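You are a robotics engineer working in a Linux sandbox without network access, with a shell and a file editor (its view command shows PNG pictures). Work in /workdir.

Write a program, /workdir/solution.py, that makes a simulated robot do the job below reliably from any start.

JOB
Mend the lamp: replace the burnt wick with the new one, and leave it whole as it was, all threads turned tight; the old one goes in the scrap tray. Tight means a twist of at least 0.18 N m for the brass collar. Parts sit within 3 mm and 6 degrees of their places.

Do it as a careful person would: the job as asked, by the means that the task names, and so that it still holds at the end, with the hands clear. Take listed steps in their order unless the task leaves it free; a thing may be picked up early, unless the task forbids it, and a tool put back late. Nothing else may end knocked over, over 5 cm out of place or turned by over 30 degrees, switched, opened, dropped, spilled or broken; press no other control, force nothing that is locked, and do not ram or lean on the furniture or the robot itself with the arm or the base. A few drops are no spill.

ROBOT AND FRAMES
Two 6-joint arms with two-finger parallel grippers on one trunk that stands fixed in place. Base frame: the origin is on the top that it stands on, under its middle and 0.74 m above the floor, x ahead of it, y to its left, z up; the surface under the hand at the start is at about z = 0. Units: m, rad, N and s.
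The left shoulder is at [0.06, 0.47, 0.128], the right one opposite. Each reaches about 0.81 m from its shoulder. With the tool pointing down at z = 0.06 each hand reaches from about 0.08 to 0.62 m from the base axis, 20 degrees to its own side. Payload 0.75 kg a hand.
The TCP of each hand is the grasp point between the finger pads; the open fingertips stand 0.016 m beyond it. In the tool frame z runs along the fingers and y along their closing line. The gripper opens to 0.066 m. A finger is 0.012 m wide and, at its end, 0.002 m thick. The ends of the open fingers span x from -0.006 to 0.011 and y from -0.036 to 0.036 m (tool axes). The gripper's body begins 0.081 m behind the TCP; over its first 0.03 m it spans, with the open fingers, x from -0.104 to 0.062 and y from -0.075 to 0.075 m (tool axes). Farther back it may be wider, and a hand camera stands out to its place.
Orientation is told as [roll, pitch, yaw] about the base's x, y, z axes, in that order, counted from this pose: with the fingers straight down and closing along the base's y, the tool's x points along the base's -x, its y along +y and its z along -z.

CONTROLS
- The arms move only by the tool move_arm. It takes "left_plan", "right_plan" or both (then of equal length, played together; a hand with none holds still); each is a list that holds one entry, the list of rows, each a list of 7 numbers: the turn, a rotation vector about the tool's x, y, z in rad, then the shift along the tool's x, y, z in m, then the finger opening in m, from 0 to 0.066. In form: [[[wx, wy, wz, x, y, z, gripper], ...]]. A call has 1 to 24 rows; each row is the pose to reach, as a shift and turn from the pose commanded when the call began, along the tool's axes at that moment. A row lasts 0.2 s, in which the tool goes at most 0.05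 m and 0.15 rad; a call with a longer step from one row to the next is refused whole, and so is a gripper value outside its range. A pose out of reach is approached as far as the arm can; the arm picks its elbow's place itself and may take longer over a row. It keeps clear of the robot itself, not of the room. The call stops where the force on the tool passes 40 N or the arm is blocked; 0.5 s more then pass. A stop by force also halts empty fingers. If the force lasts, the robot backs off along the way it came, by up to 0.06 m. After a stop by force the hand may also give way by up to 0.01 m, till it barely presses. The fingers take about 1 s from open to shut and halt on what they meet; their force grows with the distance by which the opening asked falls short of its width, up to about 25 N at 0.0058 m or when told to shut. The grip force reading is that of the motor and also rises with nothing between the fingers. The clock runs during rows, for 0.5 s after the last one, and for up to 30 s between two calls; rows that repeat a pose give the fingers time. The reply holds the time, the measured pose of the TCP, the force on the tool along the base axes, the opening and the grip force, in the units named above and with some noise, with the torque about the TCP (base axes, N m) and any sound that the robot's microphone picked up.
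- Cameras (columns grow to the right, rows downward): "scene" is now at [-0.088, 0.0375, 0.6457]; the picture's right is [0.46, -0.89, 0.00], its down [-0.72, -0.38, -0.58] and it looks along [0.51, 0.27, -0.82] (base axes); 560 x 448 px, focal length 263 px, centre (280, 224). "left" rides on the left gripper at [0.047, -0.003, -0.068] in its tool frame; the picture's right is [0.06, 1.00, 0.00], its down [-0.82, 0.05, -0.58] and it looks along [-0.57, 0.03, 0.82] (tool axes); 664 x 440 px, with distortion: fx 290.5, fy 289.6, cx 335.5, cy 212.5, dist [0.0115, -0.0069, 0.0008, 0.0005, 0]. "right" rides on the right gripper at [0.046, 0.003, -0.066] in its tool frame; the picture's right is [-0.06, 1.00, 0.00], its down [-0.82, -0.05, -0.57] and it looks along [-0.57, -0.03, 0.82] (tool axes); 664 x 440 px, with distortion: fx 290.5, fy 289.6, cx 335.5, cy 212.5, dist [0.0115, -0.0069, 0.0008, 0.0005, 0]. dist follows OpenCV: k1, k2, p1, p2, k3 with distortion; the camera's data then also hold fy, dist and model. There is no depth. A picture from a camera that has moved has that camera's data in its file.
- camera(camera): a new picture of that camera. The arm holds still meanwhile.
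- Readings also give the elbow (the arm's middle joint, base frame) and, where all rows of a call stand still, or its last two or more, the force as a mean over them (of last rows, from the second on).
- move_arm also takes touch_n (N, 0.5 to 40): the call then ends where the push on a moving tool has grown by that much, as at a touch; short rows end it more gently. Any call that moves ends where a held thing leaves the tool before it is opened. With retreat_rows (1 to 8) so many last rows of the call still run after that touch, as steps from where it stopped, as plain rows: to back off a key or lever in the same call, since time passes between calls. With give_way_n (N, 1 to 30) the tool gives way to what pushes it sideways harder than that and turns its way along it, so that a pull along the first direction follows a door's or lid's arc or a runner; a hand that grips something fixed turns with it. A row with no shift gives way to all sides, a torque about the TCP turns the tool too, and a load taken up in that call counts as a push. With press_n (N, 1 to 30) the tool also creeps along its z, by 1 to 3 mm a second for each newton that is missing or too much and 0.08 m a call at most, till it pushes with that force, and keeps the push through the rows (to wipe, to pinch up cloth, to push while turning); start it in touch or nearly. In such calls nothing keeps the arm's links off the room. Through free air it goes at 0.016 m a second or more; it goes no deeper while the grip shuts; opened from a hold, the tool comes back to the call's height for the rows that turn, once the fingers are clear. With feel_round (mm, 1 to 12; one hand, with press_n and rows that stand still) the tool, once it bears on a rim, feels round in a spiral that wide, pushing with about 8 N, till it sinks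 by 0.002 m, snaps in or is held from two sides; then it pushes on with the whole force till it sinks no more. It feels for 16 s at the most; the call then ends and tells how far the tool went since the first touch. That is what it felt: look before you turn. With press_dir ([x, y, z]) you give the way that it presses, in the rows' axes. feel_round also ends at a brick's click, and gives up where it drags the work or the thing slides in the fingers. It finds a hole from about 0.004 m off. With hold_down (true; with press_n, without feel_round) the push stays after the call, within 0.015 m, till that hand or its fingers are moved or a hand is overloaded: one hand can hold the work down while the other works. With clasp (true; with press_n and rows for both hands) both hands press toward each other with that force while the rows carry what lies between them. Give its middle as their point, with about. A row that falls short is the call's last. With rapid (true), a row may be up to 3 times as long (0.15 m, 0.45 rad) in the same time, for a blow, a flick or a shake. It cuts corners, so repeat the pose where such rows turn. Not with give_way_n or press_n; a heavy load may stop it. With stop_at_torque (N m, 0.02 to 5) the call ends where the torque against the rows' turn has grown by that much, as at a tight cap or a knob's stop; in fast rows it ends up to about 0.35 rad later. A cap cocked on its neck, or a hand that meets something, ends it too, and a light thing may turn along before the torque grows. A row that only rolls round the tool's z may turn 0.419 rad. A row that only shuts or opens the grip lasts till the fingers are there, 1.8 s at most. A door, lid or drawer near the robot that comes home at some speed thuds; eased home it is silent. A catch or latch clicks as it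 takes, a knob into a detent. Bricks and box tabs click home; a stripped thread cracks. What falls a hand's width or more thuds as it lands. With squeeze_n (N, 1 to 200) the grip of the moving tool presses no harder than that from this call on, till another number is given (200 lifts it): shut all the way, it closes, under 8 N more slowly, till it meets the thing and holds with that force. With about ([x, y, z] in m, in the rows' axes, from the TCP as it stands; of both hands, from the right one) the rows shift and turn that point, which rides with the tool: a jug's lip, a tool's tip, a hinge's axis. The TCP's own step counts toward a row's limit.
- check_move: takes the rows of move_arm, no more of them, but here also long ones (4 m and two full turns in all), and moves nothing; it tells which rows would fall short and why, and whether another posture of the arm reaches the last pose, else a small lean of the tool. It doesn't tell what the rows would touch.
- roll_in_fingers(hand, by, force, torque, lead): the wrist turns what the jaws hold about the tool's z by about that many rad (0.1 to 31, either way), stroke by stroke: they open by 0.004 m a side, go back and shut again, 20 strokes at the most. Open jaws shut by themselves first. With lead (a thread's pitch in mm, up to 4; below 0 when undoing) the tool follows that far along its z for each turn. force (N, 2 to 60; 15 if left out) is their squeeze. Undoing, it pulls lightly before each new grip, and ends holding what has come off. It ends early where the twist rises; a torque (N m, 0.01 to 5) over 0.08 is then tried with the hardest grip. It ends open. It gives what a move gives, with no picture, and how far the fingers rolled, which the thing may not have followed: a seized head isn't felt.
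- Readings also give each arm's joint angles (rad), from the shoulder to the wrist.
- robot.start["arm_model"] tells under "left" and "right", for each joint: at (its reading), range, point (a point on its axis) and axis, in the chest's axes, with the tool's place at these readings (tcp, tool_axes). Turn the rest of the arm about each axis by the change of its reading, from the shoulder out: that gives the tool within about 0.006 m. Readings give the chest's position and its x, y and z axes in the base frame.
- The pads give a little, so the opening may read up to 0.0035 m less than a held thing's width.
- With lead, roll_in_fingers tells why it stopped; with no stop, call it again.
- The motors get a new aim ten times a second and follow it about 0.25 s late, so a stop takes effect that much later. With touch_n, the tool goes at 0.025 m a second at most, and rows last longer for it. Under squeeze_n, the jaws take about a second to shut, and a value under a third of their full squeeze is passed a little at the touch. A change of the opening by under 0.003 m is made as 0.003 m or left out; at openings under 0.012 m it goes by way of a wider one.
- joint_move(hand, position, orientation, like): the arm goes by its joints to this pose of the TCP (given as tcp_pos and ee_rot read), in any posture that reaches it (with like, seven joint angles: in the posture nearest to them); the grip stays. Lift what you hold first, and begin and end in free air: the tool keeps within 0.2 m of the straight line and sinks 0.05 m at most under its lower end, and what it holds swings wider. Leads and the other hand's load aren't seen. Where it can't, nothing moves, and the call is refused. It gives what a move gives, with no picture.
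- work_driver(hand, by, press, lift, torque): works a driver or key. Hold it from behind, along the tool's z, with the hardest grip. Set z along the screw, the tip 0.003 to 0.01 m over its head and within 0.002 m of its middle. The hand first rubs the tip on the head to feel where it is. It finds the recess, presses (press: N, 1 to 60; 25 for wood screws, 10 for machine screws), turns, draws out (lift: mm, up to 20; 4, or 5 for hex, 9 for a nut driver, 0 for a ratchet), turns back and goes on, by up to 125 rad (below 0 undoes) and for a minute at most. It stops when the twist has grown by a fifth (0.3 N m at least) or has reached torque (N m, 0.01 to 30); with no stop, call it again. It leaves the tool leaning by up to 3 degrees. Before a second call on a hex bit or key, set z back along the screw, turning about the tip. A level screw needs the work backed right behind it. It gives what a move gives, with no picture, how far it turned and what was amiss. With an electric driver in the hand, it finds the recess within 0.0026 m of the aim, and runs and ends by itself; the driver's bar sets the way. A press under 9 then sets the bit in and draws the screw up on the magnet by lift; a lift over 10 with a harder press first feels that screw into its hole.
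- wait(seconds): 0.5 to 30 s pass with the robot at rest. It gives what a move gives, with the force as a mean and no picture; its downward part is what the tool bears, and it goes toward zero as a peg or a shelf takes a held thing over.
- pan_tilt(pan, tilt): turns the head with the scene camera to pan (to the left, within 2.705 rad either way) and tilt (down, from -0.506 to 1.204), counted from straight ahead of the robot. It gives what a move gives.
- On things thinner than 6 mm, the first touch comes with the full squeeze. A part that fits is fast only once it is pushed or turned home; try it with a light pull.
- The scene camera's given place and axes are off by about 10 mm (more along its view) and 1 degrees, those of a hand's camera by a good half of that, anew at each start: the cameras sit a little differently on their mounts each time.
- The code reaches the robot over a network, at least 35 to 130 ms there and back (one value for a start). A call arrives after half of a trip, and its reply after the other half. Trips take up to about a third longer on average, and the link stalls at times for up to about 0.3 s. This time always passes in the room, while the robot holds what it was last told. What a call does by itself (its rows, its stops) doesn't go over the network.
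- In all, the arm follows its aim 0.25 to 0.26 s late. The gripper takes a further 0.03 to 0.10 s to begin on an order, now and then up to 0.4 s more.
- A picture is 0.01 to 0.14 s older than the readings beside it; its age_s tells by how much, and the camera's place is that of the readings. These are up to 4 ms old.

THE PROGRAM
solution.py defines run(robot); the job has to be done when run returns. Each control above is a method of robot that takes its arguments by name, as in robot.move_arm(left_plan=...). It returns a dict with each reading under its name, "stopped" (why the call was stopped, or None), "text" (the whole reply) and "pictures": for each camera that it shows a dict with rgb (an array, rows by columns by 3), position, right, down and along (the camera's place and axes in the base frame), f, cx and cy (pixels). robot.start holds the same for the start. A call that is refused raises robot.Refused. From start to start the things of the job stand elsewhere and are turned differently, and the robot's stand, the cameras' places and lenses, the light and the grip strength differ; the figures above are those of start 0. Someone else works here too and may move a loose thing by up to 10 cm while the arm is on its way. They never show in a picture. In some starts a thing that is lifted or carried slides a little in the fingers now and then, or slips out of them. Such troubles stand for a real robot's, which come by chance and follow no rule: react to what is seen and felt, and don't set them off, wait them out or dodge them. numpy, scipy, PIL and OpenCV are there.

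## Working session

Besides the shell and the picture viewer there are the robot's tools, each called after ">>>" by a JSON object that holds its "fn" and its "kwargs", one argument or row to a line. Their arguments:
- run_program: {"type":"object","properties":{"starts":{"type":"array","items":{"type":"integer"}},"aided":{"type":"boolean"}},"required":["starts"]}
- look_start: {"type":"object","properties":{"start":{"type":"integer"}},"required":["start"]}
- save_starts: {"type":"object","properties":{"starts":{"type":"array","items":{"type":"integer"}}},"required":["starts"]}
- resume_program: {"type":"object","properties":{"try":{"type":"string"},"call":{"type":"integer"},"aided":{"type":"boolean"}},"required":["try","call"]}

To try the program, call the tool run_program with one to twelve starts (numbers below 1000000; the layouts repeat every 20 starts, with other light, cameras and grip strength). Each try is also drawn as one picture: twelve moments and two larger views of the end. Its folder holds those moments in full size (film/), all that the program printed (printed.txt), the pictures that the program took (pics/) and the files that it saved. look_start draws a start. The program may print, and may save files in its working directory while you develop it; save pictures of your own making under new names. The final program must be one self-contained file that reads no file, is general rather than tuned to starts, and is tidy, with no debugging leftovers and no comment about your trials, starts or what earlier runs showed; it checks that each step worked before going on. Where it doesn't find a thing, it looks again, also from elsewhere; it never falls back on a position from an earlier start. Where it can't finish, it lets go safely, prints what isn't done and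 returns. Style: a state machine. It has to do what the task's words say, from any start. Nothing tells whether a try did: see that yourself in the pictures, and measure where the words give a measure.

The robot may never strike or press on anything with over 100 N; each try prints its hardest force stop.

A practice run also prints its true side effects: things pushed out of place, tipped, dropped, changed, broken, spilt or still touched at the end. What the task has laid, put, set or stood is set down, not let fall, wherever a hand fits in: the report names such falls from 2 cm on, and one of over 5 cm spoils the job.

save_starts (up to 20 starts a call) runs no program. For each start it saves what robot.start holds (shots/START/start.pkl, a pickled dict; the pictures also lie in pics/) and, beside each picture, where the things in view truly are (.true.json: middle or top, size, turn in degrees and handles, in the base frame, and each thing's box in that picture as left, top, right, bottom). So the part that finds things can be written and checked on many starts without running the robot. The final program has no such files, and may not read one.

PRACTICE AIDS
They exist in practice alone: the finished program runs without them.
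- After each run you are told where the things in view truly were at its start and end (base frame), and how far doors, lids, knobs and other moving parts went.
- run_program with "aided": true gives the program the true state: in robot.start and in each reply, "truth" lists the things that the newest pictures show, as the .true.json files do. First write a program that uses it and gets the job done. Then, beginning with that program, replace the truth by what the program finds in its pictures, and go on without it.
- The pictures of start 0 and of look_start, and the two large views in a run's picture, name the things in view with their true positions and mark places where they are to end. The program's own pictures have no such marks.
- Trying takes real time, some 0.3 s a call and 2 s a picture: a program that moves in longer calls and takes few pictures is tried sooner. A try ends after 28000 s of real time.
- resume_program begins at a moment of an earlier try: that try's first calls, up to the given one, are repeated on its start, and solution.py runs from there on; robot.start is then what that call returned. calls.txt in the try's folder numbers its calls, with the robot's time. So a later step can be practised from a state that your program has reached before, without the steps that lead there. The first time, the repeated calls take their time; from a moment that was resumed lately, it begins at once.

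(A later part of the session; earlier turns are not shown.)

```bash
cd /workdir && sed -n 560,1130p solution.py
```

```text
        return tool, np.r_[np.cross(axes, tool.p - np.array(points)).T, np.array(axes).T], np.array(points)

    def solve(self, goal, angles, within=0.0):
        """Joint angles near the given ones that reach the goal, or come within so much of it, or None."""
        for _ in range(60):
            tool, J, _ = self.forward(angles)
            miss = twist(tool, goal)
            if np.abs(miss).max() < 1e-5:
                return angles
            step = np.linalg.solve(J.T @ J + 1e-5 * np.eye(len(angles)), J.T @ miss)
            angles = np.clip(angles + step * min(1, 0.3 / np.abs(step).max()), *self.limits.T)
        return angles if np.abs(miss).max() < within else None


OPEN = 0.066
STIFFNESS = np.array([125.0, 160.0])  # of shoulder and elbow, N m per rad


class Trouble(Exception):
    """A step did not go as it should. Thing is what has to be looked for anew, starting at place."""

    def __init__(self, message, thing=None, place=None):
        super().__init__(message)
        self.thing, self.place = thing, place


class Hand:
    """One arm with its gripper and camera. Poses are true ones, as far as the
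    arm's joint offsets are known from what its camera has seen."""

    def __init__(self, robot, side):
        self.robot, self.side = robot, side
        self.chain = Chain(robot.start, side)
        self.offsets = np.zeros(6)
        self.sightings, self.era = [], 0
        self.take(robot.start)
        self.command = self.chain.forward(self.angles - self.friction(self.read)[0])[0]
        self.doubt = np.full(6, 0.01 ** 2)  # variance of each joint's command
        self.opening = OPEN
        self.fingers = self.mount = None  # the tool in the camera's axes: as first seen, and as refitted
        self.part = None                  # what the hand holds
        self.grip = self.load = None      # its pose in the camera's axes: as it was taken, and as last seen

    def take(self, reply):
        self.reply = reply
        self.read = tool_pose(reply, self.side)
        self.gap = reply[self.side + "_finger_gap"]
        self.force = np.array(reply[self.side + "_ft_force"])
        self.torque = np.array(reply[self.side + "_wrist_torque"])
        angles = np.array(reply[self.side + "_joint angles"])[self.chain.used]
        solved = self.chain.solve(self.read, angles)
        self.angles = angles if solved is None else solved

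    @property
    def pose(self):
        return self.chain.forward(self.angles + self.offsets)[0]

    @property
    def camera(self):
        return self.pose @ self.mount.inv

    @property
    def held(self):
        """The held part's pose in the tool's axes."""
        return self.mount.inv @ self.load

    @property
    def slant(self):
        """How far the held part's axis is from the tool's."""
        return angle(self.held.axis, -UP)

    @property
    def spin(self):
        return self.angles[5]

    @property
    def bearing(self):
        """The upward push on the tool that the friction of shoulder and elbow does not explain."""
        _, J, joints = self.chain.forward(self.angles)
        levers = np.cross(J[3:, 1:3].T, joints[4] - joints[1:3])
        friction = STIFFNESS * self.friction(self.read)[1][1:3]
        return ((levers @ self.force + friction) / np.minimum(levers[:, 2], -0.1)).max()

    def upright(self, at, spin=0.0):
        """The tool pointing down at a point, facing away from the shoulder but for spin."""
        away = np.asarray(at) - self.chain.shoulder
        return Pose(turn(UP * (np.arctan2(away[1], away[0]) + spin)) @ TOOL_DOWN, at)

    def spin_of(self, pose):
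        facing = self.upright(pose.p).R[:, 1]
        return np.arctan2(np.cross(facing, pose.R[:, 1])[2], facing @ pose.R[:, 1])

    def radius(self, place):
        return np.linalg.norm((place - self.chain.shoulder)[:2])

    def ceiling(self, place):
        """How high the tool gets there, pointing down, with the elbow still bent."""
        return np.sqrt(max(0.6 ** 2 - self.radius(place) ** 2, 0)) - 0.07

    def reaches(self, place, spin, lean, back=0.0):
        """Whether the tool can lean that far over a place, go down to it and draw back,
        with wrist and elbow bent and all joints well within their stops."""
        rise = UP * np.clip(self.ceiling(place) - place[2], 0, 0.09)
        way = [self.upright(place + rise, spin * share) for share in np.linspace(0, 1, 6)]
        way += [way[-1] @ Pose(turn([0, lean * share, 0])) for share in np.linspace(0.2, 1, 5)]
        way += [way[-1].shifted(-rise) @ Pose(p=-UP * by) for by in (0, back)]
        angles = np.r_[self.angles[:2], 1, 0, 1, 0]
        for pose in way:
            angles = self.chain.solve(pose, angles)
            if angles is None or min(angles[2], angles[4]) < 0.35:
                return False
            if np.abs(angles[:, None] - self.chain.limits).min() < 0.12:
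                return False
        return True

    def friction(self, pose):
        """How far each joint sags behind its command, and how far it may stick to either side."""
        reach = self.radius(pose.p)
        return (np.array([0, 0.042 * reach - 0.0035, 0.007, 0, 0, 0]),
                np.array([0.003, 0.0228 * reach + 0.0022, 0.008, 0.0025, 0.004, 0.003]))

    def move(self, *goals, step=0.03, free=True, **options):
        """Go along straight lines through the goals, each joint's command leading by its
        friction. What is missed in free air is made up for in later moves."""
        here, start = self.pose, self.angles + self.offsets
        angles, reached, heading, commands = start, start, np.zeros(6), []
        for goal in goals:
            whole = twist(here, goal)
            count = max(1, int(np.ceil(max(np.linalg.norm(whole[:3]) / step, np.linalg.norm(whole[3:]) / 0.12))))
            for k in range(1, count + 1):
                pose = twisted(here, whole * k / count)
                angles = self.chain.solve(pose, angles, 0.012)
                if angles is None:
                    raise Trouble(f"a pose is out of the {self.side} arm's reach")
                heading = np.where(np.abs(angles - reached) > 0.001, np.sign(angles - reached), heading)
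                reached = np.where((angles - reached) * heading > 0, angles, reached)
                sag, play = self.friction(pose)
                aim = reached - self.offsets - sag + play * heading
                commands.append(self.chain.forward(aim)[0])
            here = goal
        self.follow(commands, **options)
        if free and self.bearing > 13:
            raise Trouble(f"the {self.side} hand has met something")
        if free:
            surprise = self.angles + self.offsets - reached
            self.doubt += 0.0005 ** 2 + min(0.006 * np.linalg.norm((reached - start)[:5]), 0.004) ** 2
            self.doubt += np.maximum(np.abs(surprise) - 0.005, 0) ** 2
            gain = self.doubt / (self.doubt + 0.002 ** 2) * ((heading != 0) | (np.abs(surprise) > 0.005))
            self.doubt *= 1 - gain
            self.command = self.chain.forward(aim + gain * surprise)[0]

    def relax(self):
        """Stay in place with no joint pushing."""
        self.move(self.pose, free=False)

    def press(self, depth):
        self.move(self.pose.shifted(-UP * depth), free=False)

    def follow(self, commands, **options):
        poses, last = [], self.command
        for command in commands:
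            whole = twist(last, command)
            count = max(1, int(np.ceil(max(np.linalg.norm(whole[:3]) / 0.048, np.linalg.norm(whole[3:]) / 0.145))))
            poses += [twisted(last, whole * k / count) for k in range(1, count + 1)]
            last = command
        for first in range(0, len(poses), 24):
            if not self.send(poses[first:first + 24], **options):
                raise Trouble(f"the {self.side} arm stopped: {self.reply['stopped']}")

    def send(self, commands, **options):
        """One call. Tells whether it ran to its end."""
        start, steps = self.pose, [self.command.inv @ command for command in commands]
        rows = [np.r_[turn_of(step.R), step.p, self.opening].round(7).tolist() for step in steps]
        self.take(self.robot.move_arm(**{self.side + "_plan": [rows]}, **options))
        self.command = commands[-1]
        if self.reply["stopped"]:
            self.command, self.doubt = self.read, np.full(6, 0.006 ** 2)
        if self.part and not self.part.fills(self.gap):
            part, self.part = self.part, None
            raise Trouble(f"the {part.name} slipped out of the fingers", part, (start.p + self.pose.p) / 2)
        return not self.reply["stopped"]

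    def settle(self, goal, within=0.001, step=0.02):
        """Go to a pose and correct until the readings show it."""
        for _ in range(4):
            self.move(goal, step=step)
            miss = twist(self.pose, goal)
            if max(np.linalg.norm(miss[:2]), abs(miss[2]) / 2, np.linalg.norm(miss[3:5]) / 10) < within:
                break

    def roll(self, spin, step=0.4, **options):
        """Turn the last joint alone toward that reading, for one call."""
        by = np.clip(spin - self.spin, -24 * step, 24 * step)
        count = max(1, int(np.ceil(abs(by) / step - 1e-6)))
        return self.send([self.command @ Pose(turn(-UP * by * k / count)) for k in range(1, count + 1)], **options)

    def open(self, gap=OPEN):
        self.part, self.opening = None, gap
        self.send([self.command])

    def shut(self, part):
        self.relax()
        self.opening = 0.0
        self.era += 1
        self.send([self.command], squeeze_n=part.squeeze)
        if not part.fills(self.gap):
            raise Trouble(f"the fingers missed the {part.name}", part, self.pose.p)

    def look(self):
        picture = Picture(self.robot.camera(camera=self.side)["pictures"][self.side])
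        if self.mount is None:
            fit = find_fingers(picture, picture.pose.inv @ self.read, self.gap)
            if fit.support < 0.6:
                raise Trouble("the hand's camera does not show the fingers")
            self.fingers = self.mount = fit.pose
        for block in finger_blocks(self.gap):
            picture.cover(self.fingers(block))
        picture.slot = self.fingers, self.gap
        return picture

    def calibrate(self, name, seen, tilt_error):
        """Refit the joint offsets and the camera's mount to all the things that were
        seen upright on the table. Within one era a thing has not moved."""
        tool, J, _ = self.chain.forward(self.angles)
        thing = tool @ self.fingers.inv @ seen
        point = thing(UP * 0.06)
        turns = np.r_[J[3:].T, tool.R.T[:2], np.zeros((2, 3))]
        shifts = np.r_[J[:3].T, np.zeros((2, 3)), tool.R.T[:2]] + np.cross(turns, point - tool.p)
        self.sightings.append(((name, self.era), self.angles[:5], np.c_[shifts, np.cross(turns, thing.axis)[:, :2]].T,
                               np.r_[UP * 0.06 - point, -thing.axis[:2]], tilt_error))
        names = sorted({sighting[0] for sighting in self.sightings})
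        spreads = np.array([0.01, 0.02, 0.03, 0.06, 0.06, 0.03, 0.008, 0.008, 0.0005, 0.0005])
        rows = [np.c_[np.diag(1 / spreads), np.zeros((10, 2 * len(names) + 1))]]
        for name, angles, slopes, misses, tilt_error in self.sightings:
            places = np.zeros((5, 2 * len(names)))
            places[[0, 1], 2 * names.index(name) + np.arange(2)] = -1
            errors = np.r_[0.001, 0.001, 0.0015, tilt_error, tilt_error]
            errors *= 1 + 2 * np.linalg.norm(angles - self.angles[:5])
            rows.append(np.c_[slopes, places, misses] / errors[:, None])
        rows = np.vstack(rows)
        x = np.linalg.lstsq(rows[:, :-1], rows[:, -1], rcond=None)[0]
        self.offsets = x[:6]
        self.mount = self.fingers @ Pose(turn([*x[6:8], 0]), [*x[8:10], 0]).inv


# --------------------------------------------------------------------- job

class Part:
    """A part of the lamp. Its foot is at seat when it is fitted, and begins to go in at entry.
    Where it is width wide, it is held from above at hold over its foot, or from the side at
    flank. Fallen, it lies at one of the tilts; let go within slack of upright, it stands."""

    def __init__(self, name, shape, seat, entry, hold, flank, width, opening, squeeze, tilts, slack):
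        self.name, self.shape, self.seat, self.entry = name, shape, seat, entry
        self.hold, self.flank, self.width, self.opening, self.squeeze = hold, flank, width, opening, squeeze
        self.tilts, self.slack = np.radians(tilts), np.radians(slack)
        self.model, self.fallen = Stack((shape, 0)), Stack((shape.all_round(), 0))
        self.across = 0.0 if shape is COLLAR else 0.0025  # where along the tool's x its axis lies

    def fills(self, gap):
        return -0.007 < gap - self.width < 0.004

    def bottom(self, pose):
        return pose(self.shape.hull)[:, 2].min()

    def middle(self, pose):
        return pose(UP * self.shape.height / 2)

    def rests(self):
        """The poses in which it can rest on the table, with its middle over the origin."""
        count = int(12 + 200 * self.shape.height)
        poses = [Pose(turn(UP * yaw) @ turn([0, tilt, 0])) for tilt in (0, *self.tilts)
                 for yaw in np.linspace(0, 2 * np.pi, count if 0 < tilt < 3 else 1, endpoint=False)]
        return [pose.shifted(-self.middle(pose) * FLAT - UP * self.bottom(pose)) for pose in poses]


BURNT = Part("burnt wick", OLD_WICK, 0.072, 0.100, 0.052, 0.049, 0.015, 0.040, 200, [74, 106], 0)
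FRESH = Part("new wick", NEW_WICK, 0.072, 0.100, 0.052, 0.049, 0.015, 0.040, 200, [74, 106], 0)
RING = Part("brass collar", COLLAR, 0.091, 0.127, 0.020, 0.021, 0.056, OPEN, 200, [71, 94, 180], 25)
CAP = Part("flame cone", CONE, 0.107, 0.130, 0.032, 0.014, 0.035, 0.050, 200, [90, 122, 180], 20)
GLASS = Part("glass chimney", CHIMNEY, 0.107, 0.122, 0.110, 0.112, 0.037, OPEN, 18, [97], 0)
WHOLE = [FRESH, RING, CAP, GLASS]

PITCH = 0.002
THREAD = 0.006      # how far the collar rises until it is free
SEATED = 0.0022     # under this rise it may be at the thread's foot
STROKE = 2.6        # the wrist turns between this and its opposite
TIGHT = 0.3         # the twist to be read, well over the 0.18 N m asked
SLIDE = 0.028       # how far a part may slide down in the fingers
SLANT = 0.3         # a part held more aslant than this has to be stood up and taken anew
LEAN = 0.6          # how far the hand can lean next to the table
EDGE = 0.385        # beyond this the table is left to the leaflet
TRAY_FLOOR = 0.004
SPINS = np.linspace(-2.4, 2.4, 13)
TABLE = np.array([0.25, 0.05, 0.0])
RESTS = {"left": np.array([0.24, 0.46, 0.28]), "right": np.array([0.28, -0.44, 0.28])}
FLAT = np.array([1.0, 1.0, 0.0])


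def gripper_points(gap):
    """Points that fill the gripper, its camera and the wrist, in the tool's axes."""
    boxes = [np.mgrid[-0.104:0.07:13j, -0.075:0.075:11j, -0.11:-0.08:2j],
             np.mgrid[0.03:0.068:3j, -0.025:0.025:3j, -0.08:-0.055:2j],
< truncated lines 304-317 >
...ose(UP * height) - UP * height)


def erect(pose):
    return pose.axis[2] > 0.95


def apart(a, b):
    return np.linalg.norm((a - b)[:2])


def best_fit(fits):
    return max(fits, key=lambda fit: fit.merit)


class Mender:
    """The job as a state machine: each state is a method that gives the next one."""

    def __init__(self, robot):
        self.robot = robot
        self.left, self.right = self.hands = Hand(robot, "left"), Hand(robot, "right")
        self.lamp = self.tray = self.scene = None
        self.view = self.home = None             # the arm's angles and the lamp as seen: lately and before turning
        self.fitted = [BURNT, RING, CAP, GLASS]  # the parts in the lamp, from the bottom up
        self.rise = 0.0                          # how far the top one sits over its seat
        self.loose = {}                          # the poses of the parts on the table or in the tray
        self.last = {}                           # where each missing part was last known to be
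        self.tight = self.askew = self.regrip = False
        self.troubles, self.lost = [], set()
        self.steps = self.refits = 0

    # ---- what stands where

    def seat(self, part):
        return part.seat + self.rise * (part in self.fitted[-1:])

    def top(self):
        return max([BASE.height] + [self.seat(part) + part.shape.height for part in self.fitted])

    def missing(self):
        known = [*self.fitted, *self.loose, self.left.part, self.right.part]
        return [part for part in [BURNT] + WHOLE if part not in known]

    def scrapped(self):
        return BURNT in self.loose and apart(BURNT.middle(self.loose[BURNT]), self.tray) < 0.035

    def wanted(self):
        """The part that is to be taken from the table next."""
        for part, pose in self.loose.items():
            if not (self.scrapped() if part is BURNT else erect(pose)):
                return part
        return None if BURNT in self.fitted or self.fitted == WHOLE else WHOLE[len(self.fitted)]

    def obstacles(self, but=None):
        """Upright cylinders: place, radius and height."""
        things = [(np.zeros(3), 0.06, 0.05), (self.tray, 0.09, 0.025)]
        things += [(self.lamp, 0.066, 0.015), (self.lamp, 0.051, 0.1)]
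        things += [(self.lamp, part.shape.radius, self.seat(part) + part.shape.height) for part in self.fitted]
        for part, pose in self.loose.items():
            if part is not but:
                top = pose(part.shape.hull)[:, 2].max()
                things += [(pose(UP * z), part.shape.radius, top) for z in np.linspace(0, part.shape.height, 4)]
        return [thing for thing in things if thing[0] is not None]

    def clearance(self, points, but=None, edge=EDGE):
        """How near the points come to the things, the robot or the leaflet's side of the table."""
        least = min((edge + 0.5 * points[:, 2] - points[:, 0]).min(), np.hypot(*points.T[:2]).min() - 0.03)
        bases = [(hand.chain.shoulder, 0.07, 0.3) for hand in self.hands]
        for place, radius, top in self.obstacles(but) + bases:
            least = min(least, np.maximum(np.hypot(*(points - place).T[:2]) - radius, points[:, 2] - top).min())
        return least

    def floor(self, pose, points, margin):
        """The least height of the TCP at which the points pass over all within margin of them."""
        points = pose(points) - UP * pose.p[2]
        height = max([0.034] + [part.shape.height for part in self.missing()]) - points[:, 2].min()
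        for place, radius, top in self.obstacles():
            near = np.hypot(*(points - place).T[:2]) < radius + margin
            height = max(height, top - points[near, 2].min(initial=1))
        return height + 0.015

    def route(self, hand, goal):
        """Poses from over the hand to over the goal, above all that stands between. The wrist leans only low down."""
        here, points = hand.pose, outline(hand)
        first, last = hand.spin_of(here), hand.spin_of(goal)
        ends = [turn_of(hand.upright(pose.p, spin).R.T @ pose.R) for pose, spin in ((here, first), (goal, last))]
        count = int(max(apart(here.p, goal.p) / 0.028, (abs(last - first) + 0.3) / 0.11)) + 2
        shares, leans = np.linspace(0, 1, count), np.linspace(*ends, count)
        if max(np.linalg.norm(ends, axis=1)) > 0.15 and (abs(last - first) > 0.3 or count > 5):
            shares = np.r_[np.zeros(4), shares, np.ones(4)]
            leans = np.r_[np.linspace(ends[0], 0, 4), np.zeros((count, 3)), np.linspace(0, ends[1], 4)]
        way = [hand.upright(here.p + share * (goal.p - here.p), first + share * (last - first)) @ Pose(turn(lean))
               for share, lean in zip(shares, leans)]
        cruise = max(self.floor(pose, points, 0.04) for pose in way) + SLIDE * bool(hand.part)
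        wishes = [min(max(cruise * (np.linalg.norm(lean) < 0.15), pose.p[2]), hand.ceiling(pose.p))
                  for pose, lean in zip(way, leans)]
        return [pose.shifted(UP * (max(self.floor(pose, points, 0.025), wish) - pose.p[2]))
                for pose, wish in zip(way, wishes)]

    def grasp_pose(self, hand, part, pose, spin, lean=0.0):
        """Where the tool takes a part: straight from above, or else by its flank."""
        if erect(pose) and not lean:
            return hand.upright(pose(UP * part.hold), spin) @ Pose(p=[-part.across, 0, 0])
        tool = hand.upright(pose(UP * part.flank), spin)
        if abs(pose.axis[2]) < 0.95:
            square = np.cross(UP, pose.axis)
            tool = tool.turned(swing(tool.R[:, 1], square * np.sign(square @ tool.R[:, 1])), tool.p)
        tool = tool @ Pose(turn([0, lean, 0])) @ Pose(p=[-0.002, 0, -0.007])
        short = part.bottom(pose) + 0.003 - tool(finger_blocks(OPEN)[0])[:, 2].min()
        return tool @ Pose(p=-UP * max(short, 0) / np.cos(lean))

    def best_grasp(self, hand, part, pose):
        """The spin and lean that leave most room round a part on the table. Over a standing part the
        hand leans only to miss a tall neighbour. A fallen one is best taken from the side of its top,
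        so that it can be stood up."""
        choices, points = [], gripper_points(part.opening)
        edge = max(EDGE, pose(part.shape.hull)[:, 0].max())
        leans = [0, -0.35, 0.35, 0.5] if erect(pose) else np.linspace(-0.4, LEAN, 6)
        for spin, lean in product(np.linspace(-2.8, 2.8, 15), leans):
            tool = self.grasp_pose(hand, part, pose, spin, lean)
            room = self.clearance(tool(np.r_[points, points - UP * 0.06]), part, edge)
            merit = min(room, 0.025) + 2 * min(room - 0.01, 0) - 0.004 * abs(spin)
            if erect(pose):
                merit -= 0.025 * bool(lean) + 0.02 * abs(lean)
            else:
                x, _, z = pose.axis @ tool.R
                merit -= 0.1 * abs(lean if part is BURNT else np.arctan2(abs(x), -z) - LEAN) + 0.02 * (x > 0)
            if tool(points)[:, 2].min() > part.bottom(pose) + 0.002:
                choices.append((merit, hand.spin_of(tool), lean))
        for _, spin, lean in sorted(choices, reverse=True):
            if erect(pose) and not lean or hand.reaches(pose(UP * part.flank), spin, lean, 0.06):
                return spin, lean
        raise Trouble(f"the {part.name} lies out of reach")

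    def placing(self, hand, place, spin=0.0, tilt=0.0):
        """The tool's pose that rests the held part at a place, at that tilt from upright."""
        R = hand.upright(place, spin).R
        R = swing(R @ hand.held.axis, UP) @ R @ turn([0, -tilt * np.sign(hand.held.axis[0]), 0])
        rest = Pose(R) @ hand.held
        return Pose(R, place - hand.part.middle(rest) * FLAT - UP * hand.part.bottom(rest))

    def best_placing(self, hand, places):
        """Place, spin and tilt at which to set the held part down: upright if the hand
        can lean that far, else lying where it can be taken better, else as it hangs."""
        part, slant, points = hand.part, hand.slant, gripper_points(hand.part.opening)
        side, body = np.sign(hand.held.axis[0]), points[points[:, 2] < 0]
        tilts = [] if part is BURNT else [0, part.slack / 2, part.slack, *part.tilts[:2]]
        for tilt in dict.fromkeys([0] if slant < SLANT else tilts + [slant]):
            choices, bound = [], slant < SLANT or tilt == slant
            for (rank, place), spin in product(enumerate(places[:1] if slant < SLANT else places), SPINS):
                tool = self.placing(hand, place, spin, tilt)
                visits = [(tool, (slant - tilt) * side, 0.0)]
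                if tilt > 1 and not bound:
                    retake = self.grasp_pose(hand, part, tool @ hand.held, spin + np.pi * (side > 0), LEAN)
                    visits.append((retake, LEAN, 0.06))
                room = min(self.clearance(pose(points), part) for pose, _, _ in visits)
                if bound or room > 0.012 and tool(body)[:, 2].min() > 0.004 and tool(points)[:, 2].min() > -0.002:
                    cost = 0.004 * abs(spin) + 0.0001 * rank + 0.2 * max(hand.radius(place) - 0.42, 0)
                    choices.append((min(room, 0.025) - cost, rank, spin, visits))
            for _, rank, spin, visits in sorted(choices, key=lambda choice: -choice[0]):
                if bound or all(hand.reaches(pose.p, hand.spin_of(pose), *rest) for pose, *rest in visits):
                    return places[rank], spin, tilt

    def within_reach(self, hand, place):
        """Whether a hand works well there, with its forearm clear of the head's mast."""
        arm, mast = (place - hand.chain.shoulder)[:2], -hand.chain.shoulder[:2]
        share = np.clip(mast @ arm / (arm @ arm), 0, 1)
        return 0.17 < np.linalg.norm(arm) < 0.54 and np.linalg.norm(mast - share * arm) > 0.12

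    def vantage(self, hand, place, height=0.27):
        """A pose from which the hand's camera looks down on a place."""
        away = unit((place - hand.chain.shoulder) * FLAT)
        at = hand.chain.shoulder * FLAT + away * np.clip(hand.radius(place) - 0.015, 0.17, 0.51)
        at[0] = min(at[0], 0.325 + 0.35 * height)
        floor = self.floor(hand.upright(at), outline(hand), 0.025)
        return hand.upright(at + UP * max(min(height, hand.ceiling(at)), floor))

    def on_table(self, place):
        """Whether a place is short of the leaflet, or showed bare table to the head."""
        _, table, shown = plan_view(self.scene, self.scene.pose, self.lamp - [0.1, 0, 0], 0.2, 0.0)
        colour = plan_view(self.scene, self.scene.pose, place, 0.03, 0.0)[1] - np.median(table[shown], 0)
        bare = (np.abs(colour[..., 0] + 8) < 13) & (np.linalg.norm(colour[..., 1:], axis=2) < 7)
        return -0.14 < place[0] < 0.4 or 0 < place[0] < 0.52 and bare.mean() > 0.5

    def free_places(self, part, hands):
        """Bare places near the lamp with room for the part and for the hands round it, the best
        first. A leaning hand takes more room, so for that they are spread farther."""
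        places, colour, shown = plan_view(self.scene, self.scene.pose, TABLE + [0, 0.1, 0], 0.5, 0.0)
        tint = np.linalg.norm(colour[..., 1:] - np.median(colour[shown], 0)[1:], axis=2)
        taken = places[shown & (cv2.blur(tint, (3, 3)) > 14)]
        taken = taken[np.linalg.norm(taken - self.lamp, axis=1) > 0.12]
        grid = np.arange(0.12, 0.33, 0.02), self.lamp[1] + np.arange(-0.14, 0.26, 0.02)
        if any(hand.part and hand.slant > SLANT for hand in hands):
            grid = np.arange(0.0, 0.37, 0.03), np.arange(-0.09, 0.62, 0.03)
        choices, points = [], gripper_points(part.opening)
        for x, y in product(*grid):
            spot = Pose(p=[x, y, 0])
            if not all(self.within_reach(hand, spot.p) for hand in hands):
                continue
            room = [self.clearance(self.grasp_pose(hand, part, spot, 0)(points), part) for hand in hands]
            room.append(self.clearance(spot(part.shape.hull), part) - 0.015)
            room.append(np.linalg.norm(taken - spot.p, axis=1).min(initial=1) - part.shape.radius)
            if part is GLASS:
                room += [apart(pose.p, spot.p) - 0.12 - 0.05 * (other is FRESH) for other, pose in self.loose.items()]
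            cost = 0.05 * apart(spot.p, self.lamp) + 0.3 * max(0.27 - self.left.radius(spot.p), 0)
            choices.append((min(*room, 0.03) - cost + 0.02 * y * (len(hands) == 1), min(room), spot.p))
        choices.sort(key=lambda choice: -choice[0])
        if not choices:
            raise Trouble(f"there is no room for the {part.name}")
        return [place for _, room, place in choices if room >= min(choices[0][1], 0.005)]

    # ---- looking

    def overviews(self):
        """Pictures from the head: as it stands, then turned to either side."""
        for aim in (None, (0.0, 1.0), (0.9, 0.9), (-0.6, 1.0), (0.45, 0.95)):
            if aim:
                self.robot.pan_tilt(pan=aim[0], tilt=aim[1])
            yield Picture(self.robot.camera(camera="scene")["pictures"]["scene"])

    def cover_known(self, picture, camera):
        """Leave the lamp and the known parts out of a picture."""
        picture.cover(camera.inv(BASE.hull + self.lamp))
        for part in self.fitted:
            picture.cover(camera.inv(part.shape.hull + self.lamp + UP * part.seat))
        for part, pose in self.loose.items():
            picture.cover(camera.inv(pose(part.shape.hull)))

    def leads(self, part):
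        """Places at which to look for a missing part: where it was, where the head seems to see it, then all over."""
        last = self.last.pop(part, None)
        if last is not None:
            yield last
        for hand in self.hands:
            self.stand_aside(hand)
        specks = []
        for _, picture in zip(range(3), self.overviews()):
            self.cover_known(picture, picture.pose)
            for place in find_specks(picture, picture.pose, TABLE, 0.6):
                if self.on_table(place) and all(apart(place, other) > 0.05 for other in specks):
                    specks.append(place)
        yield from sorted(specks, key=lambda place: apart(place, self.lamp if last is None else last))[:10]
        for hand in self.hands:
            side = np.sign(hand.chain.shoulder[1])
            for radius, bearing in ((0.33, 0.4), (0.33, -0.4), (0.33, -1.1), (0.2, -1.7), (0.2, -0.8), (0.2, 0.2),
                                    (0.46, -0.7), (0.46, -1.15), (0.33, -1.7)):
                yield hand.chain.shoulder * FLAT + radius * np.array([np.cos(bearing), side * np.sin(bearing), 0])

    def recognise(self, part, place, height, radius):
        """Look down on a place for a part that may rest in any way. Gives its likeliest poses and their merits."""
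        hand = self.hand_for(place)
        self.travel(hand, self.vantage(hand, place, height))
        picture = hand.look()
        self.cover_known(picture, hand.camera)
        fits = [fit for fit in search(picture, hand.camera, part.fallen, part.rests(), place * FLAT, radius)
```

```bash
cd /workdir && sed -n 1130,1694p solution.py
```

```text
        fits = [fit for fit in search(picture, hand.camera, part.fallen, part.rests(), place * FLAT, radius)
                if picture.shows(picture.pixels(fit.pose(part.shape.hull))).mean() > 0.55
                and self.on_table(part.middle(hand.camera @ fit.pose))]
        fits = sorted(fits, key=lambda fit: -fit.evidence)[:4]
        fits = [locate(picture, part.fallen, fit.pose, 0.005, [0.05, 0.03, 0.03]) for fit in fits]
        fits.sort(key=lambda fit: -fit.evidence)
        return [(hand.camera @ fit.pose, fit.merit) for fit in fits if fit.merit > 0.38]

    def confirm(self, part, pose):
        """Look more closely at what seems to be a part. Gives its pose and merit if two views agree."""
        for height in (0.12, 0.19):
            before = pose
            for pose, merit in self.recognise(part, part.middle(before), height, 0.035)[:1]:
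                if apart(part.middle(pose), part.middle(before)) < 0.018 and angle(pose.axis, before.axis) < 0.3:
                    return pose, merit
            if pose is before:
                break
        return None, 0.0

    def spot(self, hand, picture, model, guess):
        """Find an upright thing on the table: where it was, else round about."""
        doubt = 1 if hand.sightings else 2.5
        fit = locate(picture, model, hand.camera.inv @ guess, doubt * np.array([0.012, 0.012, 0.005]), doubt * 0.025)
        if fit.merit < 0.55:
            others = search(picture, hand.camera, model, [Pose()], guess.p, 0.13)[:2]
            fit = best_fit([fit] + [locate(picture, model, near.pose, doubt * 0.005, doubt * 0.025) for near in others])
        found = hand.camera @ fit.pose
        if fit.merit < 0.45 or abs(found.p[2]) > 0.012 * doubt or angle(found.axis, UP) > 0.08 * doubt:
            return None
        if np.linalg.norm(found.p - guess.p) > 0.008:
            hand.era += 1
        return fit.pose

    def lamp_in(self, view):
        """The lamp's place in a view, by what is now known of the arm."""
        hand, (angles, seen) = self.left, view
        return standing(hand.chain.forward(angles + hand.offsets)[0] @ hand.mount.inv @ seen, 0.08).p

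    def see_lamp(self, picture):
        hand = self.left
        screens = [(part.shape, self.seat(part)) for part in self.fitted]
        seen = self.spot(hand, picture, Stack((BASE, 0), screens=screens), Pose(p=self.lamp))
        if seen is None:
            raise Trouble("the lamp is not where it was", "lamp")
        hand.calibrate("lamp", seen, 0.006)
        self.view = hand.angles, seen
        self.lamp = self.lamp_in(self.view)

    def examine(self, part):
        """The pose of the top part in the lamp: in its seat, else perched above it."""
        hand, seat = self.left, self.seat(part)
        picture = hand.look()
        self.see_lamp(picture)
        screens = [(BASE, -seat)] + [(other.shape, other.seat - seat) for other in self.fitted[:-1]]
        model, guess = Stack((part.shape, 0), screens=screens), hand.camera.inv @ Pose(p=self.lamp + UP * seat)
        fit = locate(picture, model, guess, 0.003, 0.03)
        if fit.merit < 0.5:
            perched = best_fit(locate(picture, model, guess @ Pose(p=UP * z), 0.005, 0.1) for z in (0, 0.012, 0.024))
            fit = perched if perched.merit > max(fit.merit + 0.05, 0.5) else fit
        if fit.merit < 0.39:
            raise Trouble(f"the {part.name} is not seen in the lamp", part, self.lamp)
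        pose = hand.camera @ fit.pose
        self.rise = pose.p[2] - self.lamp[2] - part.seat
        return pose

    def check_seat(self, part):
        """Note whether the top part is out of its place. A wick has play in the neck until the collar is on."""
        pose = self.examine(part)
        lax = (3 if part in (BURNT, FRESH) else 1) + 0.25 * self.refits
        height = self.rise - THREAD * (part is RING)
        offset = apart(part.middle(pose), self.lamp)
        self.askew = max(offset / 0.0026, height / 0.002, angle(pose.axis, UP) / 0.075) > lax
        self.refits += self.askew

    def see_loose(self, hand, part):
        picture, guess = hand.look(), self.loose[part]
        if guess.axis[2] < 1:
            fit = locate(picture, part.fallen, hand.camera.inv @ guess, 0.008, [0.08, 0.04, 0.04])
            if fit.merit < 0.4:
                raise Trouble(f"the {part.name} does not lie where it did", part, part.middle(guess))
            self.loose[part] = hand.camera @ fit.pose
            return self.loose[part]
        seen = self.spot(hand, picture, part.model, guess)
        if seen is None:
            raise Trouble(f"the {part.name} does not stand where it did", part, guess.p)
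        ground = TRAY_FLOOR * (apart(guess.p, self.tray) < 0.06)
        hand.calibrate(part.name, seen @ Pose(p=-UP * ground), 0.015)
        self.loose[part] = standing(hand.camera @ seen, part.hold)
        return self.loose[part]

    def see_load(self, hand):
        """Measure how the part sits in the fingers. Gives the picture with the part left out."""
        picture, part = hand.look(), hand.part
        model, pivot = (part.model, UP * part.hold) if hand.slant < SLANT else (part.fallen, UP * part.flank)
        kept = refine(picture, model, hand.grip, hand.grip, pivot, 0.0006, 0.006, (2, 1.5, 1, 1))
        drops = np.outer([0] if kept.support > 0.6 else [0, 0.011, 0.022, 0.033], hand.camera.R.T @ -UP)
        slid = best_fit(locate(picture, model, hand.grip.shifted(drop), [0.003, 0.0008, 0.004], [0.01, 0.07, 0.01])
                        for drop in drops)
        if slid.support > max(kept.support + 0.08, 0.45):
            hand.grip = hand.load = slid.pose
        elif kept.support > 0.35:
            hand.load = kept.pose
        else:
            self.regrip = True
        picture.cover(hand.load(part.shape.hull))
        picture.slot = None
        return picture

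    # ---- handling

    def travel(self, hand, goal):
        """Go up, across and down to a pose. A load is looked at before it goes across."""
        whole = twist(hand.pose, goal)
        if np.linalg.norm(whole[:2]) > 0.015 or np.linalg.norm(whole[3:]) > 0.5:
            way = self.route(hand, goal)
            for _ in range(3):
                if way[0].p[2] > hand.pose.p[2] + 0.003:
                    hand.move(way[0], step=0.02)
                if hand.part:
                    self.see_load(hand)
                    way = self.route(hand, goal)
                if way[0].p[2] < hand.pose.p[2] + 0.008:
                    break
            hand.move(*way[1:], step=0.04)
        if np.linalg.norm(twist(hand.pose, goal)) > 0.004:
            hand.move(goal, step=0.02)

    def stand_aside(self, hand):
        if np.linalg.norm(hand.pose.p - RESTS[hand.side]) > 0.08:
            self.travel(hand, hand.upright(RESTS[hand.side]))

    def hand_for(self, place):
        """The hand that works at a place. The other one makes way."""
        nearer = self.left.radius(place) < self.right.radius(place)
        hand, other = self.hands if nearer or self.within_reach(self.left, place) else self.hands[::-1]
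        self.stand_aside(other)
        return hand

    def reach_for(self, hand, part):
        """Bring the open fingers round a part, looking again at each step."""
        def sight():
            return self.see_loose(hand, part) if part in self.loose else standing(self.examine(part), part.hold)

        def goal(back=0.0):
            return self.grasp_pose(hand, part, pose, *approach) @ Pose(p=-UP * back)

        def aimed():
            return np.linalg.norm(hand.pose.inv(goal().p)[:2]) < 0.004

        pose = self.loose[part] if part in self.loose else Pose(p=self.lamp + UP * self.seat(part))
        over = part.shape.height - part.hold + 0.03 + 0.02 * (part is RING and part in self.fitted)
        over = over if erect(pose) else 0.06
        for back in (over + 0.02 * (part is not GLASS), over, over, over, over):
            approach = self.best_grasp(hand, part, pose) if part in self.loose else (0.0, 0.0)
            hand.opening = OPEN
            self.travel(hand, goal(back))
            pose = sight()
            if aimed():
                hand.opening = part.opening
                hand.settle(goal(over - 0.008), 0.002)
                pose = sight()
                if aimed():
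                    break
        else:
            raise Trouble(f"the hand does not come to rest over the {part.name}")
        hand.move(goal(over - 0.012), goal(), step=0.008)
        for _ in range(3):
            pose = sight()
            miss = hand.pose.inv(goal().p)
            if np.linalg.norm(miss[:2]) < 0.0015 and abs(miss[2]) < 0.002:
                break
            if np.linalg.norm(miss) > 0.008:
                raise Trouble(f"the {part.name} is not between the fingers")
            hand.settle(goal())
        return pose

    def take_hold(self, hand, part, pose):
        """Note a part as held. The fingers have centred it and squared it with their faces."""
        seen, point = hand.pose.inv @ pose, UP * (part.hold if erect(pose) else part.flank)
        R = turn([0, np.arctan2(seen.axis[0], seen.axis[2]), 0])
        hand.grip = hand.load = hand.mount @ Pose(R, seen(point) * [1, 0, 1] - R @ point)
        hand.part, self.regrip = part, False

    def grasp(self, hand, part):
        pose = self.reach_for(hand, part)
        hand.shut(part)
        self.take_hold(hand, part, pose)

    def lower(self, hand, goal, beyond):
        """Go down toward the goal and that far beyond, in short steps, until the load
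        bears. Gives how far above the goal that was."""
        height = hand.pose.p[2] - goal.p[2]
        while height > -beyond:
            height -= 0.0015 if height < 0.004 or hand.bearing > 2 else 0.003
            hand.move(goal.shifted(UP * height), step=0.005, free=False)
            above = hand.pose.p[2] - goal.p[2]
            if hand.bearing > 3.5 and above - height > 0.0005 or above - height > 0.005:
                return above
        raise Trouble(f"nothing bears the {hand.part.name}")

    def let_go(self, hand):
        """Ease off, open the fingers and rise clear of the part."""
        part, pose = hand.part, hand.pose
        top = (pose @ hand.held)(part.shape.hull)[:, 2].max()
        hand.relax()
        hand.open(part.opening)
        hand.move(pose.shifted(UP * (top + 0.035 - pose.p[2])), step=0.01)
        hand.opening = OPEN

    def set_down(self, hand, places):
        """Rest the held part at one of the places, and see that it stands."""
        part = hand.part
        place, spin, tilt = self.best_placing(hand, places)
        self.travel(hand, self.placing(hand, place + UP * 0.04, spin, tilt))
        self.see_load(hand)
        if not self.regrip:
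            hand.move(self.placing(hand, place + UP * (0.009 if hand.slant < SLANT else 0.018), spin, tilt), step=0.008)
        self.lower(hand, self.placing(hand, place, spin, tilt), 0.025)
        pose = hand.pose @ hand.held
        self.loose[part] = standing(pose, part.hold) if tilt <= part.slack + 0.1 else pose
        self.let_go(hand)
        self.see_loose(hand, part)

    def draw_out(self, part):
        hand = self.left
        self.fitted.remove(part)
        self.rise, self.askew = 0.0, False
        clear = self.lamp[2] + self.top() + 0.015
        hand.move(hand.pose.shifted(UP * (clear - (hand.pose @ hand.held).p[2])), step=0.008)

    def line_up(self, height, spin, nudge):
        """Bring the held part's foot onto the lamp's axis, but for nudge, at that height."""
        hand = self.left
        for _ in range(4):
            self.see_lamp(self.see_load(hand))
            if self.regrip:
                raise Trouble(f"the {hand.part.name} does not sit well in the fingers")
            foot = (hand.pose @ hand.held).p
            if apart(foot, self.lamp + nudge) < 0.0012:
                break
            level = max(height, foot[2] - self.lamp[2] - 0.004)
            hand.settle(self.placing(hand, self.lamp + nudge + UP * level, spin), 0.0008)
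        hand.move(self.placing(hand, self.lamp + nudge + UP * height, spin), step=0.005)

    def wind_up(self, spin):
        """Roll the open fingers round the collar to the start of a stroke, centre them and grip."""
        hand = self.left
        hand.roll(spin)
        for _ in range(3):
            goal = self.grasp_pose(hand, RING, standing(self.examine(RING), RING.hold), spin)
            miss = twist(hand.pose, goal)
            if np.linalg.norm(miss[:2]) < 0.0012 and abs(miss[2]) < 0.0025:
                break
            if np.linalg.norm(miss[:3]) > 0.012:
                raise Trouble("the lamp has moved")
            hand.settle(goal, 0.0008)
        hand.shut(RING)

    def twist_felt(self):
        """The twist that the left hand gives in the tightening sense, as a mean at rest."""
        self.left.send([self.left.command] * 3)
        return self.left.torque[2]

    def loosen(self):
        """Turn the gripped collar a little, pressing the lamp down until it stays behind."""
        hand = self.left
        for depth in (0.002, 0.005, 0.008):
            hand.press(depth)
            hand.roll(hand.spin + 0.15, 0.04)
            if self.twist_felt() > -0.2:
                hand.relax()
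                return
        raise Trouble("the lamp turns with its collar")

    def run_down(self, spin, step):
        """Turn the gripped collar down its thread. Tells whether it still runs freely."""
        return self.left.roll(spin, step, stop_at_torque=0.18) and self.left.torque[2] < 0.14

    def pull_up(self):
        """Turn the seated collar in small steps, pressing the lamp down, until it takes the twist."""
        hand = self.left
        hand.press(0.003)
        for _ in range(20):
            hand.send([hand.command @ Pose(turn(UP * 0.015))])
            if self.twist_felt() > TIGHT:
                return True
        return False

    def back_off(self, hand):
        """Release what is gripped but not carried, and rise clear of all things."""
        if hand.part is None and hand.opening == 0 and hand.gap > 0.006:
            hand.open(min(hand.gap + 0.02, OPEN))
        rise = self.floor(hand.pose, outline(hand), 0.025) - hand.pose.p[2]
        if rise > 0:
            hand.move(hand.pose.shifted(UP * rise), step=0.01)
        if hand.part is None:
            hand.opening = OPEN

    # ---- states

    def decide(self):
        part, self.steps = self.left.part, self.steps + 1
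        if self.steps > 80:
            return self.give_up
        if self.lamp is None or self.tray is None:
            return self.survey
        if self.right.part:
            return self.pass_on
        if part is BURNT:
            return self.scrap
        if part:
            ready = part is self.wanted() and not self.regrip and self.left.slant < SLANT
            return self.fit if ready else self.park
        if self.missing():
            return self.seek
        if self.askew or BURNT in self.fitted and not self.wanted():
            return self.unscrew if self.fitted[-1] is RING else self.lift_off
        if self.fitted == WHOLE[:2] and not self.tight:
            return self.tighten
        return self.pick_up if self.wanted() else self.finish

    def survey(self):
        """Find the lamp, the tray and the new wick from the head."""
        for hand in self.hands[::-1]:
            if abs(hand.pose.p[1]) < 0.28:
                hand.move(hand.upright([*RESTS[hand.side][:2], hand.pose.p[2]]))
        model = Stack((BASE, 0), *[(COLLAR, RING.seat)] * (RING in self.fitted))
        for picture in self.overviews():
            if self.lamp is None:
                fits = search(picture, picture.pose, model, [Pose()], TABLE, 0.33)
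                if fits and fits[0].merit > 0.46:
                    self.lamp, self.scene = (picture.pose @ fits[0].pose).p * FLAT, picture
            if self.tray is None:
                self.tray = find_red(picture, picture.pose, TABLE + [0, 0.2, 0], 0.4)
            if self.lamp is not None and self.tray is not None:
                break
        else:
            raise Trouble("the lamp or the scrap tray is not in sight")
        if FRESH in self.missing():
            specks, choices = find_specks(self.scene, self.scene.pose, TABLE, 0.45), []
            for fit in search(self.scene, self.scene.pose, FRESH.model, [Pose()], TABLE, 0.33):
                place = (self.scene.pose @ fit.pose).p * FLAT
                if fit.merit > 0.5 and apart(place, self.lamp) > 0.07 and self.on_table(place):
                    choices.append((fit.merit + 0.15 * any(apart(place, speck) < 0.012 for speck in specks), *place))
            if choices:
                self.loose[FRESH] = Pose(p=max(choices)[1:])
        return self.decide

    def seek(self):
        """Find a missing part: in the lamp if it was lost there, else on the table."""
        part = self.missing()[0]
        level = 0 if part is BURNT else WHOLE.index(part)
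        if part in self.last and level == len(self.fitted) and apart(self.last[part], self.lamp) < 0.1:
            self.stand_aside(self.right)
            self.fitted.append(part)
            self.travel(self.left, self.left.upright(self.lamp + UP * (self.top() + 0.035)))
            try:
                self.check_seat(part)
                return self.decide
            except Trouble:
                self.fitted.remove(part)
        checked, best = [], (None, 0.0)
        for lead in self.leads(part):
            for pose, _ in self.recognise(part, lead, 0.27, 0.2):
                place = part.middle(pose)
                if best[1] < 0.5 and all(apart(place, other) > 0.03 for other in checked):
                    checked.append(place)
                    best = max(best, self.confirm(part, pose), key=lambda found: found[1])
            if best[1] >= 0.5:
                break
        pose = best[0]
        if pose is None:
            raise Trouble(f"the {part.name} is nowhere to be seen", part, self.lamp)
        self.loose[part] = standing(pose, part.hold) if angle(pose.axis, UP) < 0.1 else pose
        return self.decide

    def lift_off(self):
        part = self.fitted[-1]
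        self.stand_aside(self.right)
        self.grasp(self.left, part)
        self.draw_out(part)
        return self.decide

    def unscrew(self):
        hand = self.left
        self.stand_aside(self.right)
        self.reach_for(hand, RING)
        self.home = self.home or self.view
        for stroke in range(7):
            self.wind_up(-STROKE)
            if self.rise < SEATED:
                self.loosen()
            if stroke or self.rise < THREAD - 0.0008:
                hand.roll(STROKE, 0.25)
                self.examine(RING)
            if self.rise > THREAD - 0.0008:
                start, rise = hand.pose, self.rise
                hand.move(start.shifted(UP * 0.004), step=0.002, free=False)
                pose = self.examine(RING)
                if self.rise > max(rise, THREAD) + 0.0015:
                    self.take_hold(hand, RING, pose)
                    self.draw_out(RING)
                    hand.roll(0.0, 0.25)
                    return self.decide
                hand.move(start, free=False)
            hand.open()
        raise Trouble("the collar does not come off")

    def park(self):
        self.set_down(self.left, self.free_places(self.left.part, [self.left]))
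        return self.decide

    def scrap(self):
        hand = self.left
        for aside, height in ((0.0, 0.27), (0.05, 0.34), (-0.04, 0.22)):
            self.travel(hand, self.vantage(hand, self.tray + [0, aside, 0], height))
            tray = find_red(self.see_load(hand), hand.camera, self.tray, 0.22)
            if tray is not None:
                self.tray = tray
                self.set_down(hand, [tray + UP * TRAY_FLOOR])
                return self.decide
        raise Trouble("the scrap tray is not where it was", "tray")

    def pick_up(self):
        part = self.wanted()
        hand = self.hand_for(self.loose[part](UP * part.flank))
        try:
            self.grasp(hand, part)
        except Trouble as trouble:
            raise Trouble(str(trouble), part, part.middle(self.loose[part])) from trouble
        del self.loose[part]
        hand.move(hand.pose.shifted(UP * 0.025), step=0.008)
        return self.decide

    def pass_on(self):
        self.set_down(self.right, self.free_places(self.right.part, self.hands))
        self.stand_aside(self.right)
        return self.decide

    def fit(self):
        hand, part = self.left, self.left.part
        spin, seat = STROKE * (part is RING), part.seat + THREAD * (part is RING)
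        room = hand.ceiling(self.lamp) - hand.held.p[2] - self.top()
        self.travel(hand, self.placing(hand, self.lamp + UP * (self.top() + np.clip(room, 0.016, 0.008 + SLIDE)), spin))
        self.line_up(self.top() + 0.006, spin, np.zeros(3))
        for nudge in 0.0015 * np.array([[0, 0, 0], [0, 0, 0], [1, 0, 0], [-1, 0, 0], [0, 1, 0], [0, -1, 0]]):
            self.line_up(part.entry + 0.004, spin, nudge)
            above = self.lower(hand, self.placing(hand, self.lamp + nudge + UP * seat, spin), 0.008)
            if above < 0.0025:
                break
            hand.move(hand.pose.shifted(UP * max(part.entry + 0.008 - seat - above, 0.005)), step=0.005)
        else:
            self.regrip = True
            raise Trouble(f"the {part.name} does not go in")
        self.fitted.append(part)
        self.rise = seat - part.seat
        if part is RING:
            self.tight = False
            hand.relax()
            hand.open()
        else:
            self.let_go(hand)
            self.check_seat(part)
        return self.decide

    def tighten(self):
        hand = self.left
        if np.linalg.norm(hand.pose.p - self.lamp - UP * (self.seat(RING) + RING.hold)) > 0.008:
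            self.stand_aside(self.right)
            self.reach_for(hand, RING)
        for _ in range(8):
            self.wind_up(STROKE)
            hand.press(0.0025)
            slack = 2 * np.pi * (self.rise - 0.0008) / PITCH
            running = slack < 0.5 or self.run_down(max(hand.spin - slack, -STROKE), 0.25)
            while running and hand.spin > 0.1 - STROKE:
                running = self.run_down(-STROKE, 0.05)
            firm = not running and self.pull_up()
            hand.open()
            if firm:
                self.examine(RING)
                self.tight = self.rise < SEATED
            if self.tight:
                return self.put_back
        self.askew = True
        raise Trouble("the collar does not come tight")

    def put_back(self):
        """Slide the lamp, by its collar, back from where the turning has dragged it."""
        hand = self.left
        hand.roll(0.0)
        for _ in range(3):
            self.examine(RING)
            drift = (self.lamp_in(self.home or self.view) - self.lamp) * FLAT
            if not 0.0015 < np.linalg.norm(drift) < 0.03:
                break
            self.wind_up(0.0)
            hand.settle(hand.pose.shifted(drift), step=0.003)
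            hand.relax()
            hand.open()
        hand.move(hand.pose.shifted(UP * 0.05), step=0.01)
        return self.decide

    def finish(self):
        self.stand_aside(self.right)
        self.travel(self.left, self.vantage(self.left, self.tray))
        self.see_loose(self.left, BURNT)
        if not self.scrapped():
            return self.decide
        print("The lamp is whole again with its new wick, and the burnt one is in the scrap tray.")
        return None

    def recover(self, trouble):
        """The state that follows a trouble."""
        self.troubles.append(str(trouble))
        thing = getattr(trouble, "thing", None)
        self.last[thing] = getattr(trouble, "place", None)
        self.loose.pop(thing, None)
        self.lost.add(thing)
        hopeless = self.troubles.count(str(trouble)) > 4 or len(self.troubles) > 20
        return self.give_up if hopeless else self.retreat

    def retreat(self):
        """Rise clear, then forget what has to be found anew."""
        for hand in self.hands:
            self.back_off(hand)
        if self.fitted and self.fitted[-1] in self.lost:
            self.fitted.pop()
            self.rise, self.askew = 0.0, False
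        if self.lost & {"lamp", "tray"}:
            for hand in self.hands:
                self.stand_aside(hand)
            self.lamp = None if "lamp" in self.lost else self.lamp
            self.tray = None if "tray" in self.lost else self.tray
        self.lost.clear()
        return self.decide

    def give_up(self):
        def put_away(hand):
            if hand.part and self.lamp is not None:
                self.set_down(hand, self.free_places(hand.part, [hand]))

        for hand, step in product(self.hands, (self.back_off, put_away, put_away, Hand.open, self.stand_aside)):
            try:
                step(hand)
            except (Trouble, self.robot.Refused, ValueError) as trouble:
                print("Trouble:", trouble)
        mounted = self.fitted if BURNT not in self.fitted else []
        undone = {"the burnt wick is not in the scrap tray": self.tray is None or not self.scrapped(),
                  **{f"the {part.name} has not been fitted": part not in mounted for part in WHOLE},
                  "the collar has not been tightened": not self.tight,
                  "the top part sits askew": self.askew}
        print("Not done:", "; ".join(what for what, holds in undone.items() if holds) or "the last check")
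        return None


def run(robot):
    job = Mender(robot)
    state = job.survey
    while state:
        try:
            state = state()
        except (Trouble, robot.Refused, ValueError) as trouble:
            print("Trouble:", trouble)
            state = job.recover(trouble)
```

```bash
cd /workdir && cp solution.py cand_037.py && md5sum solution.py && sed -n 860,880p solution.py
```

```text
52051e53efd9f6c10c2933f4328fadd3  solution.py
    """Points that fill the gripper, its camera and the wrist, in the tool's axes."""
    boxes = [np.mgrid[-0.104:0.07:13j, -0.075:0.075:11j, -0.11:-0.08:2j],
             np.mgrid[0.03:0.068:3j, -0.025:0.025:3j, -0.08:-0.055:2j],
             np.mgrid[-0.05:0.05:4j, -0.05:0.05:4j, -0.23:-0.14:3j]]
    blades = [np.linspace(a, b, 4) for block in finger_blocks(gap) for a, b in zip(block, block[3:])]
    return np.vstack([box.reshape(3, -1).T for box in boxes] + blades)


def outline(hand):
    """Points that fill the gripper and what it holds, in the tool's axes."""
    points = gripper_points(max(hand.gap, hand.opening))
    return np.r_[points, hand.held(hand.part.shape.hull)] if hand.part else points


def standing(pose, height):
    """An upright pose that shares with the given one its point at that height."""
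    return Pose(p=pose(UP * height) - UP * height)


def erect(pose):
    return pose.axis[2] > 0.95
```

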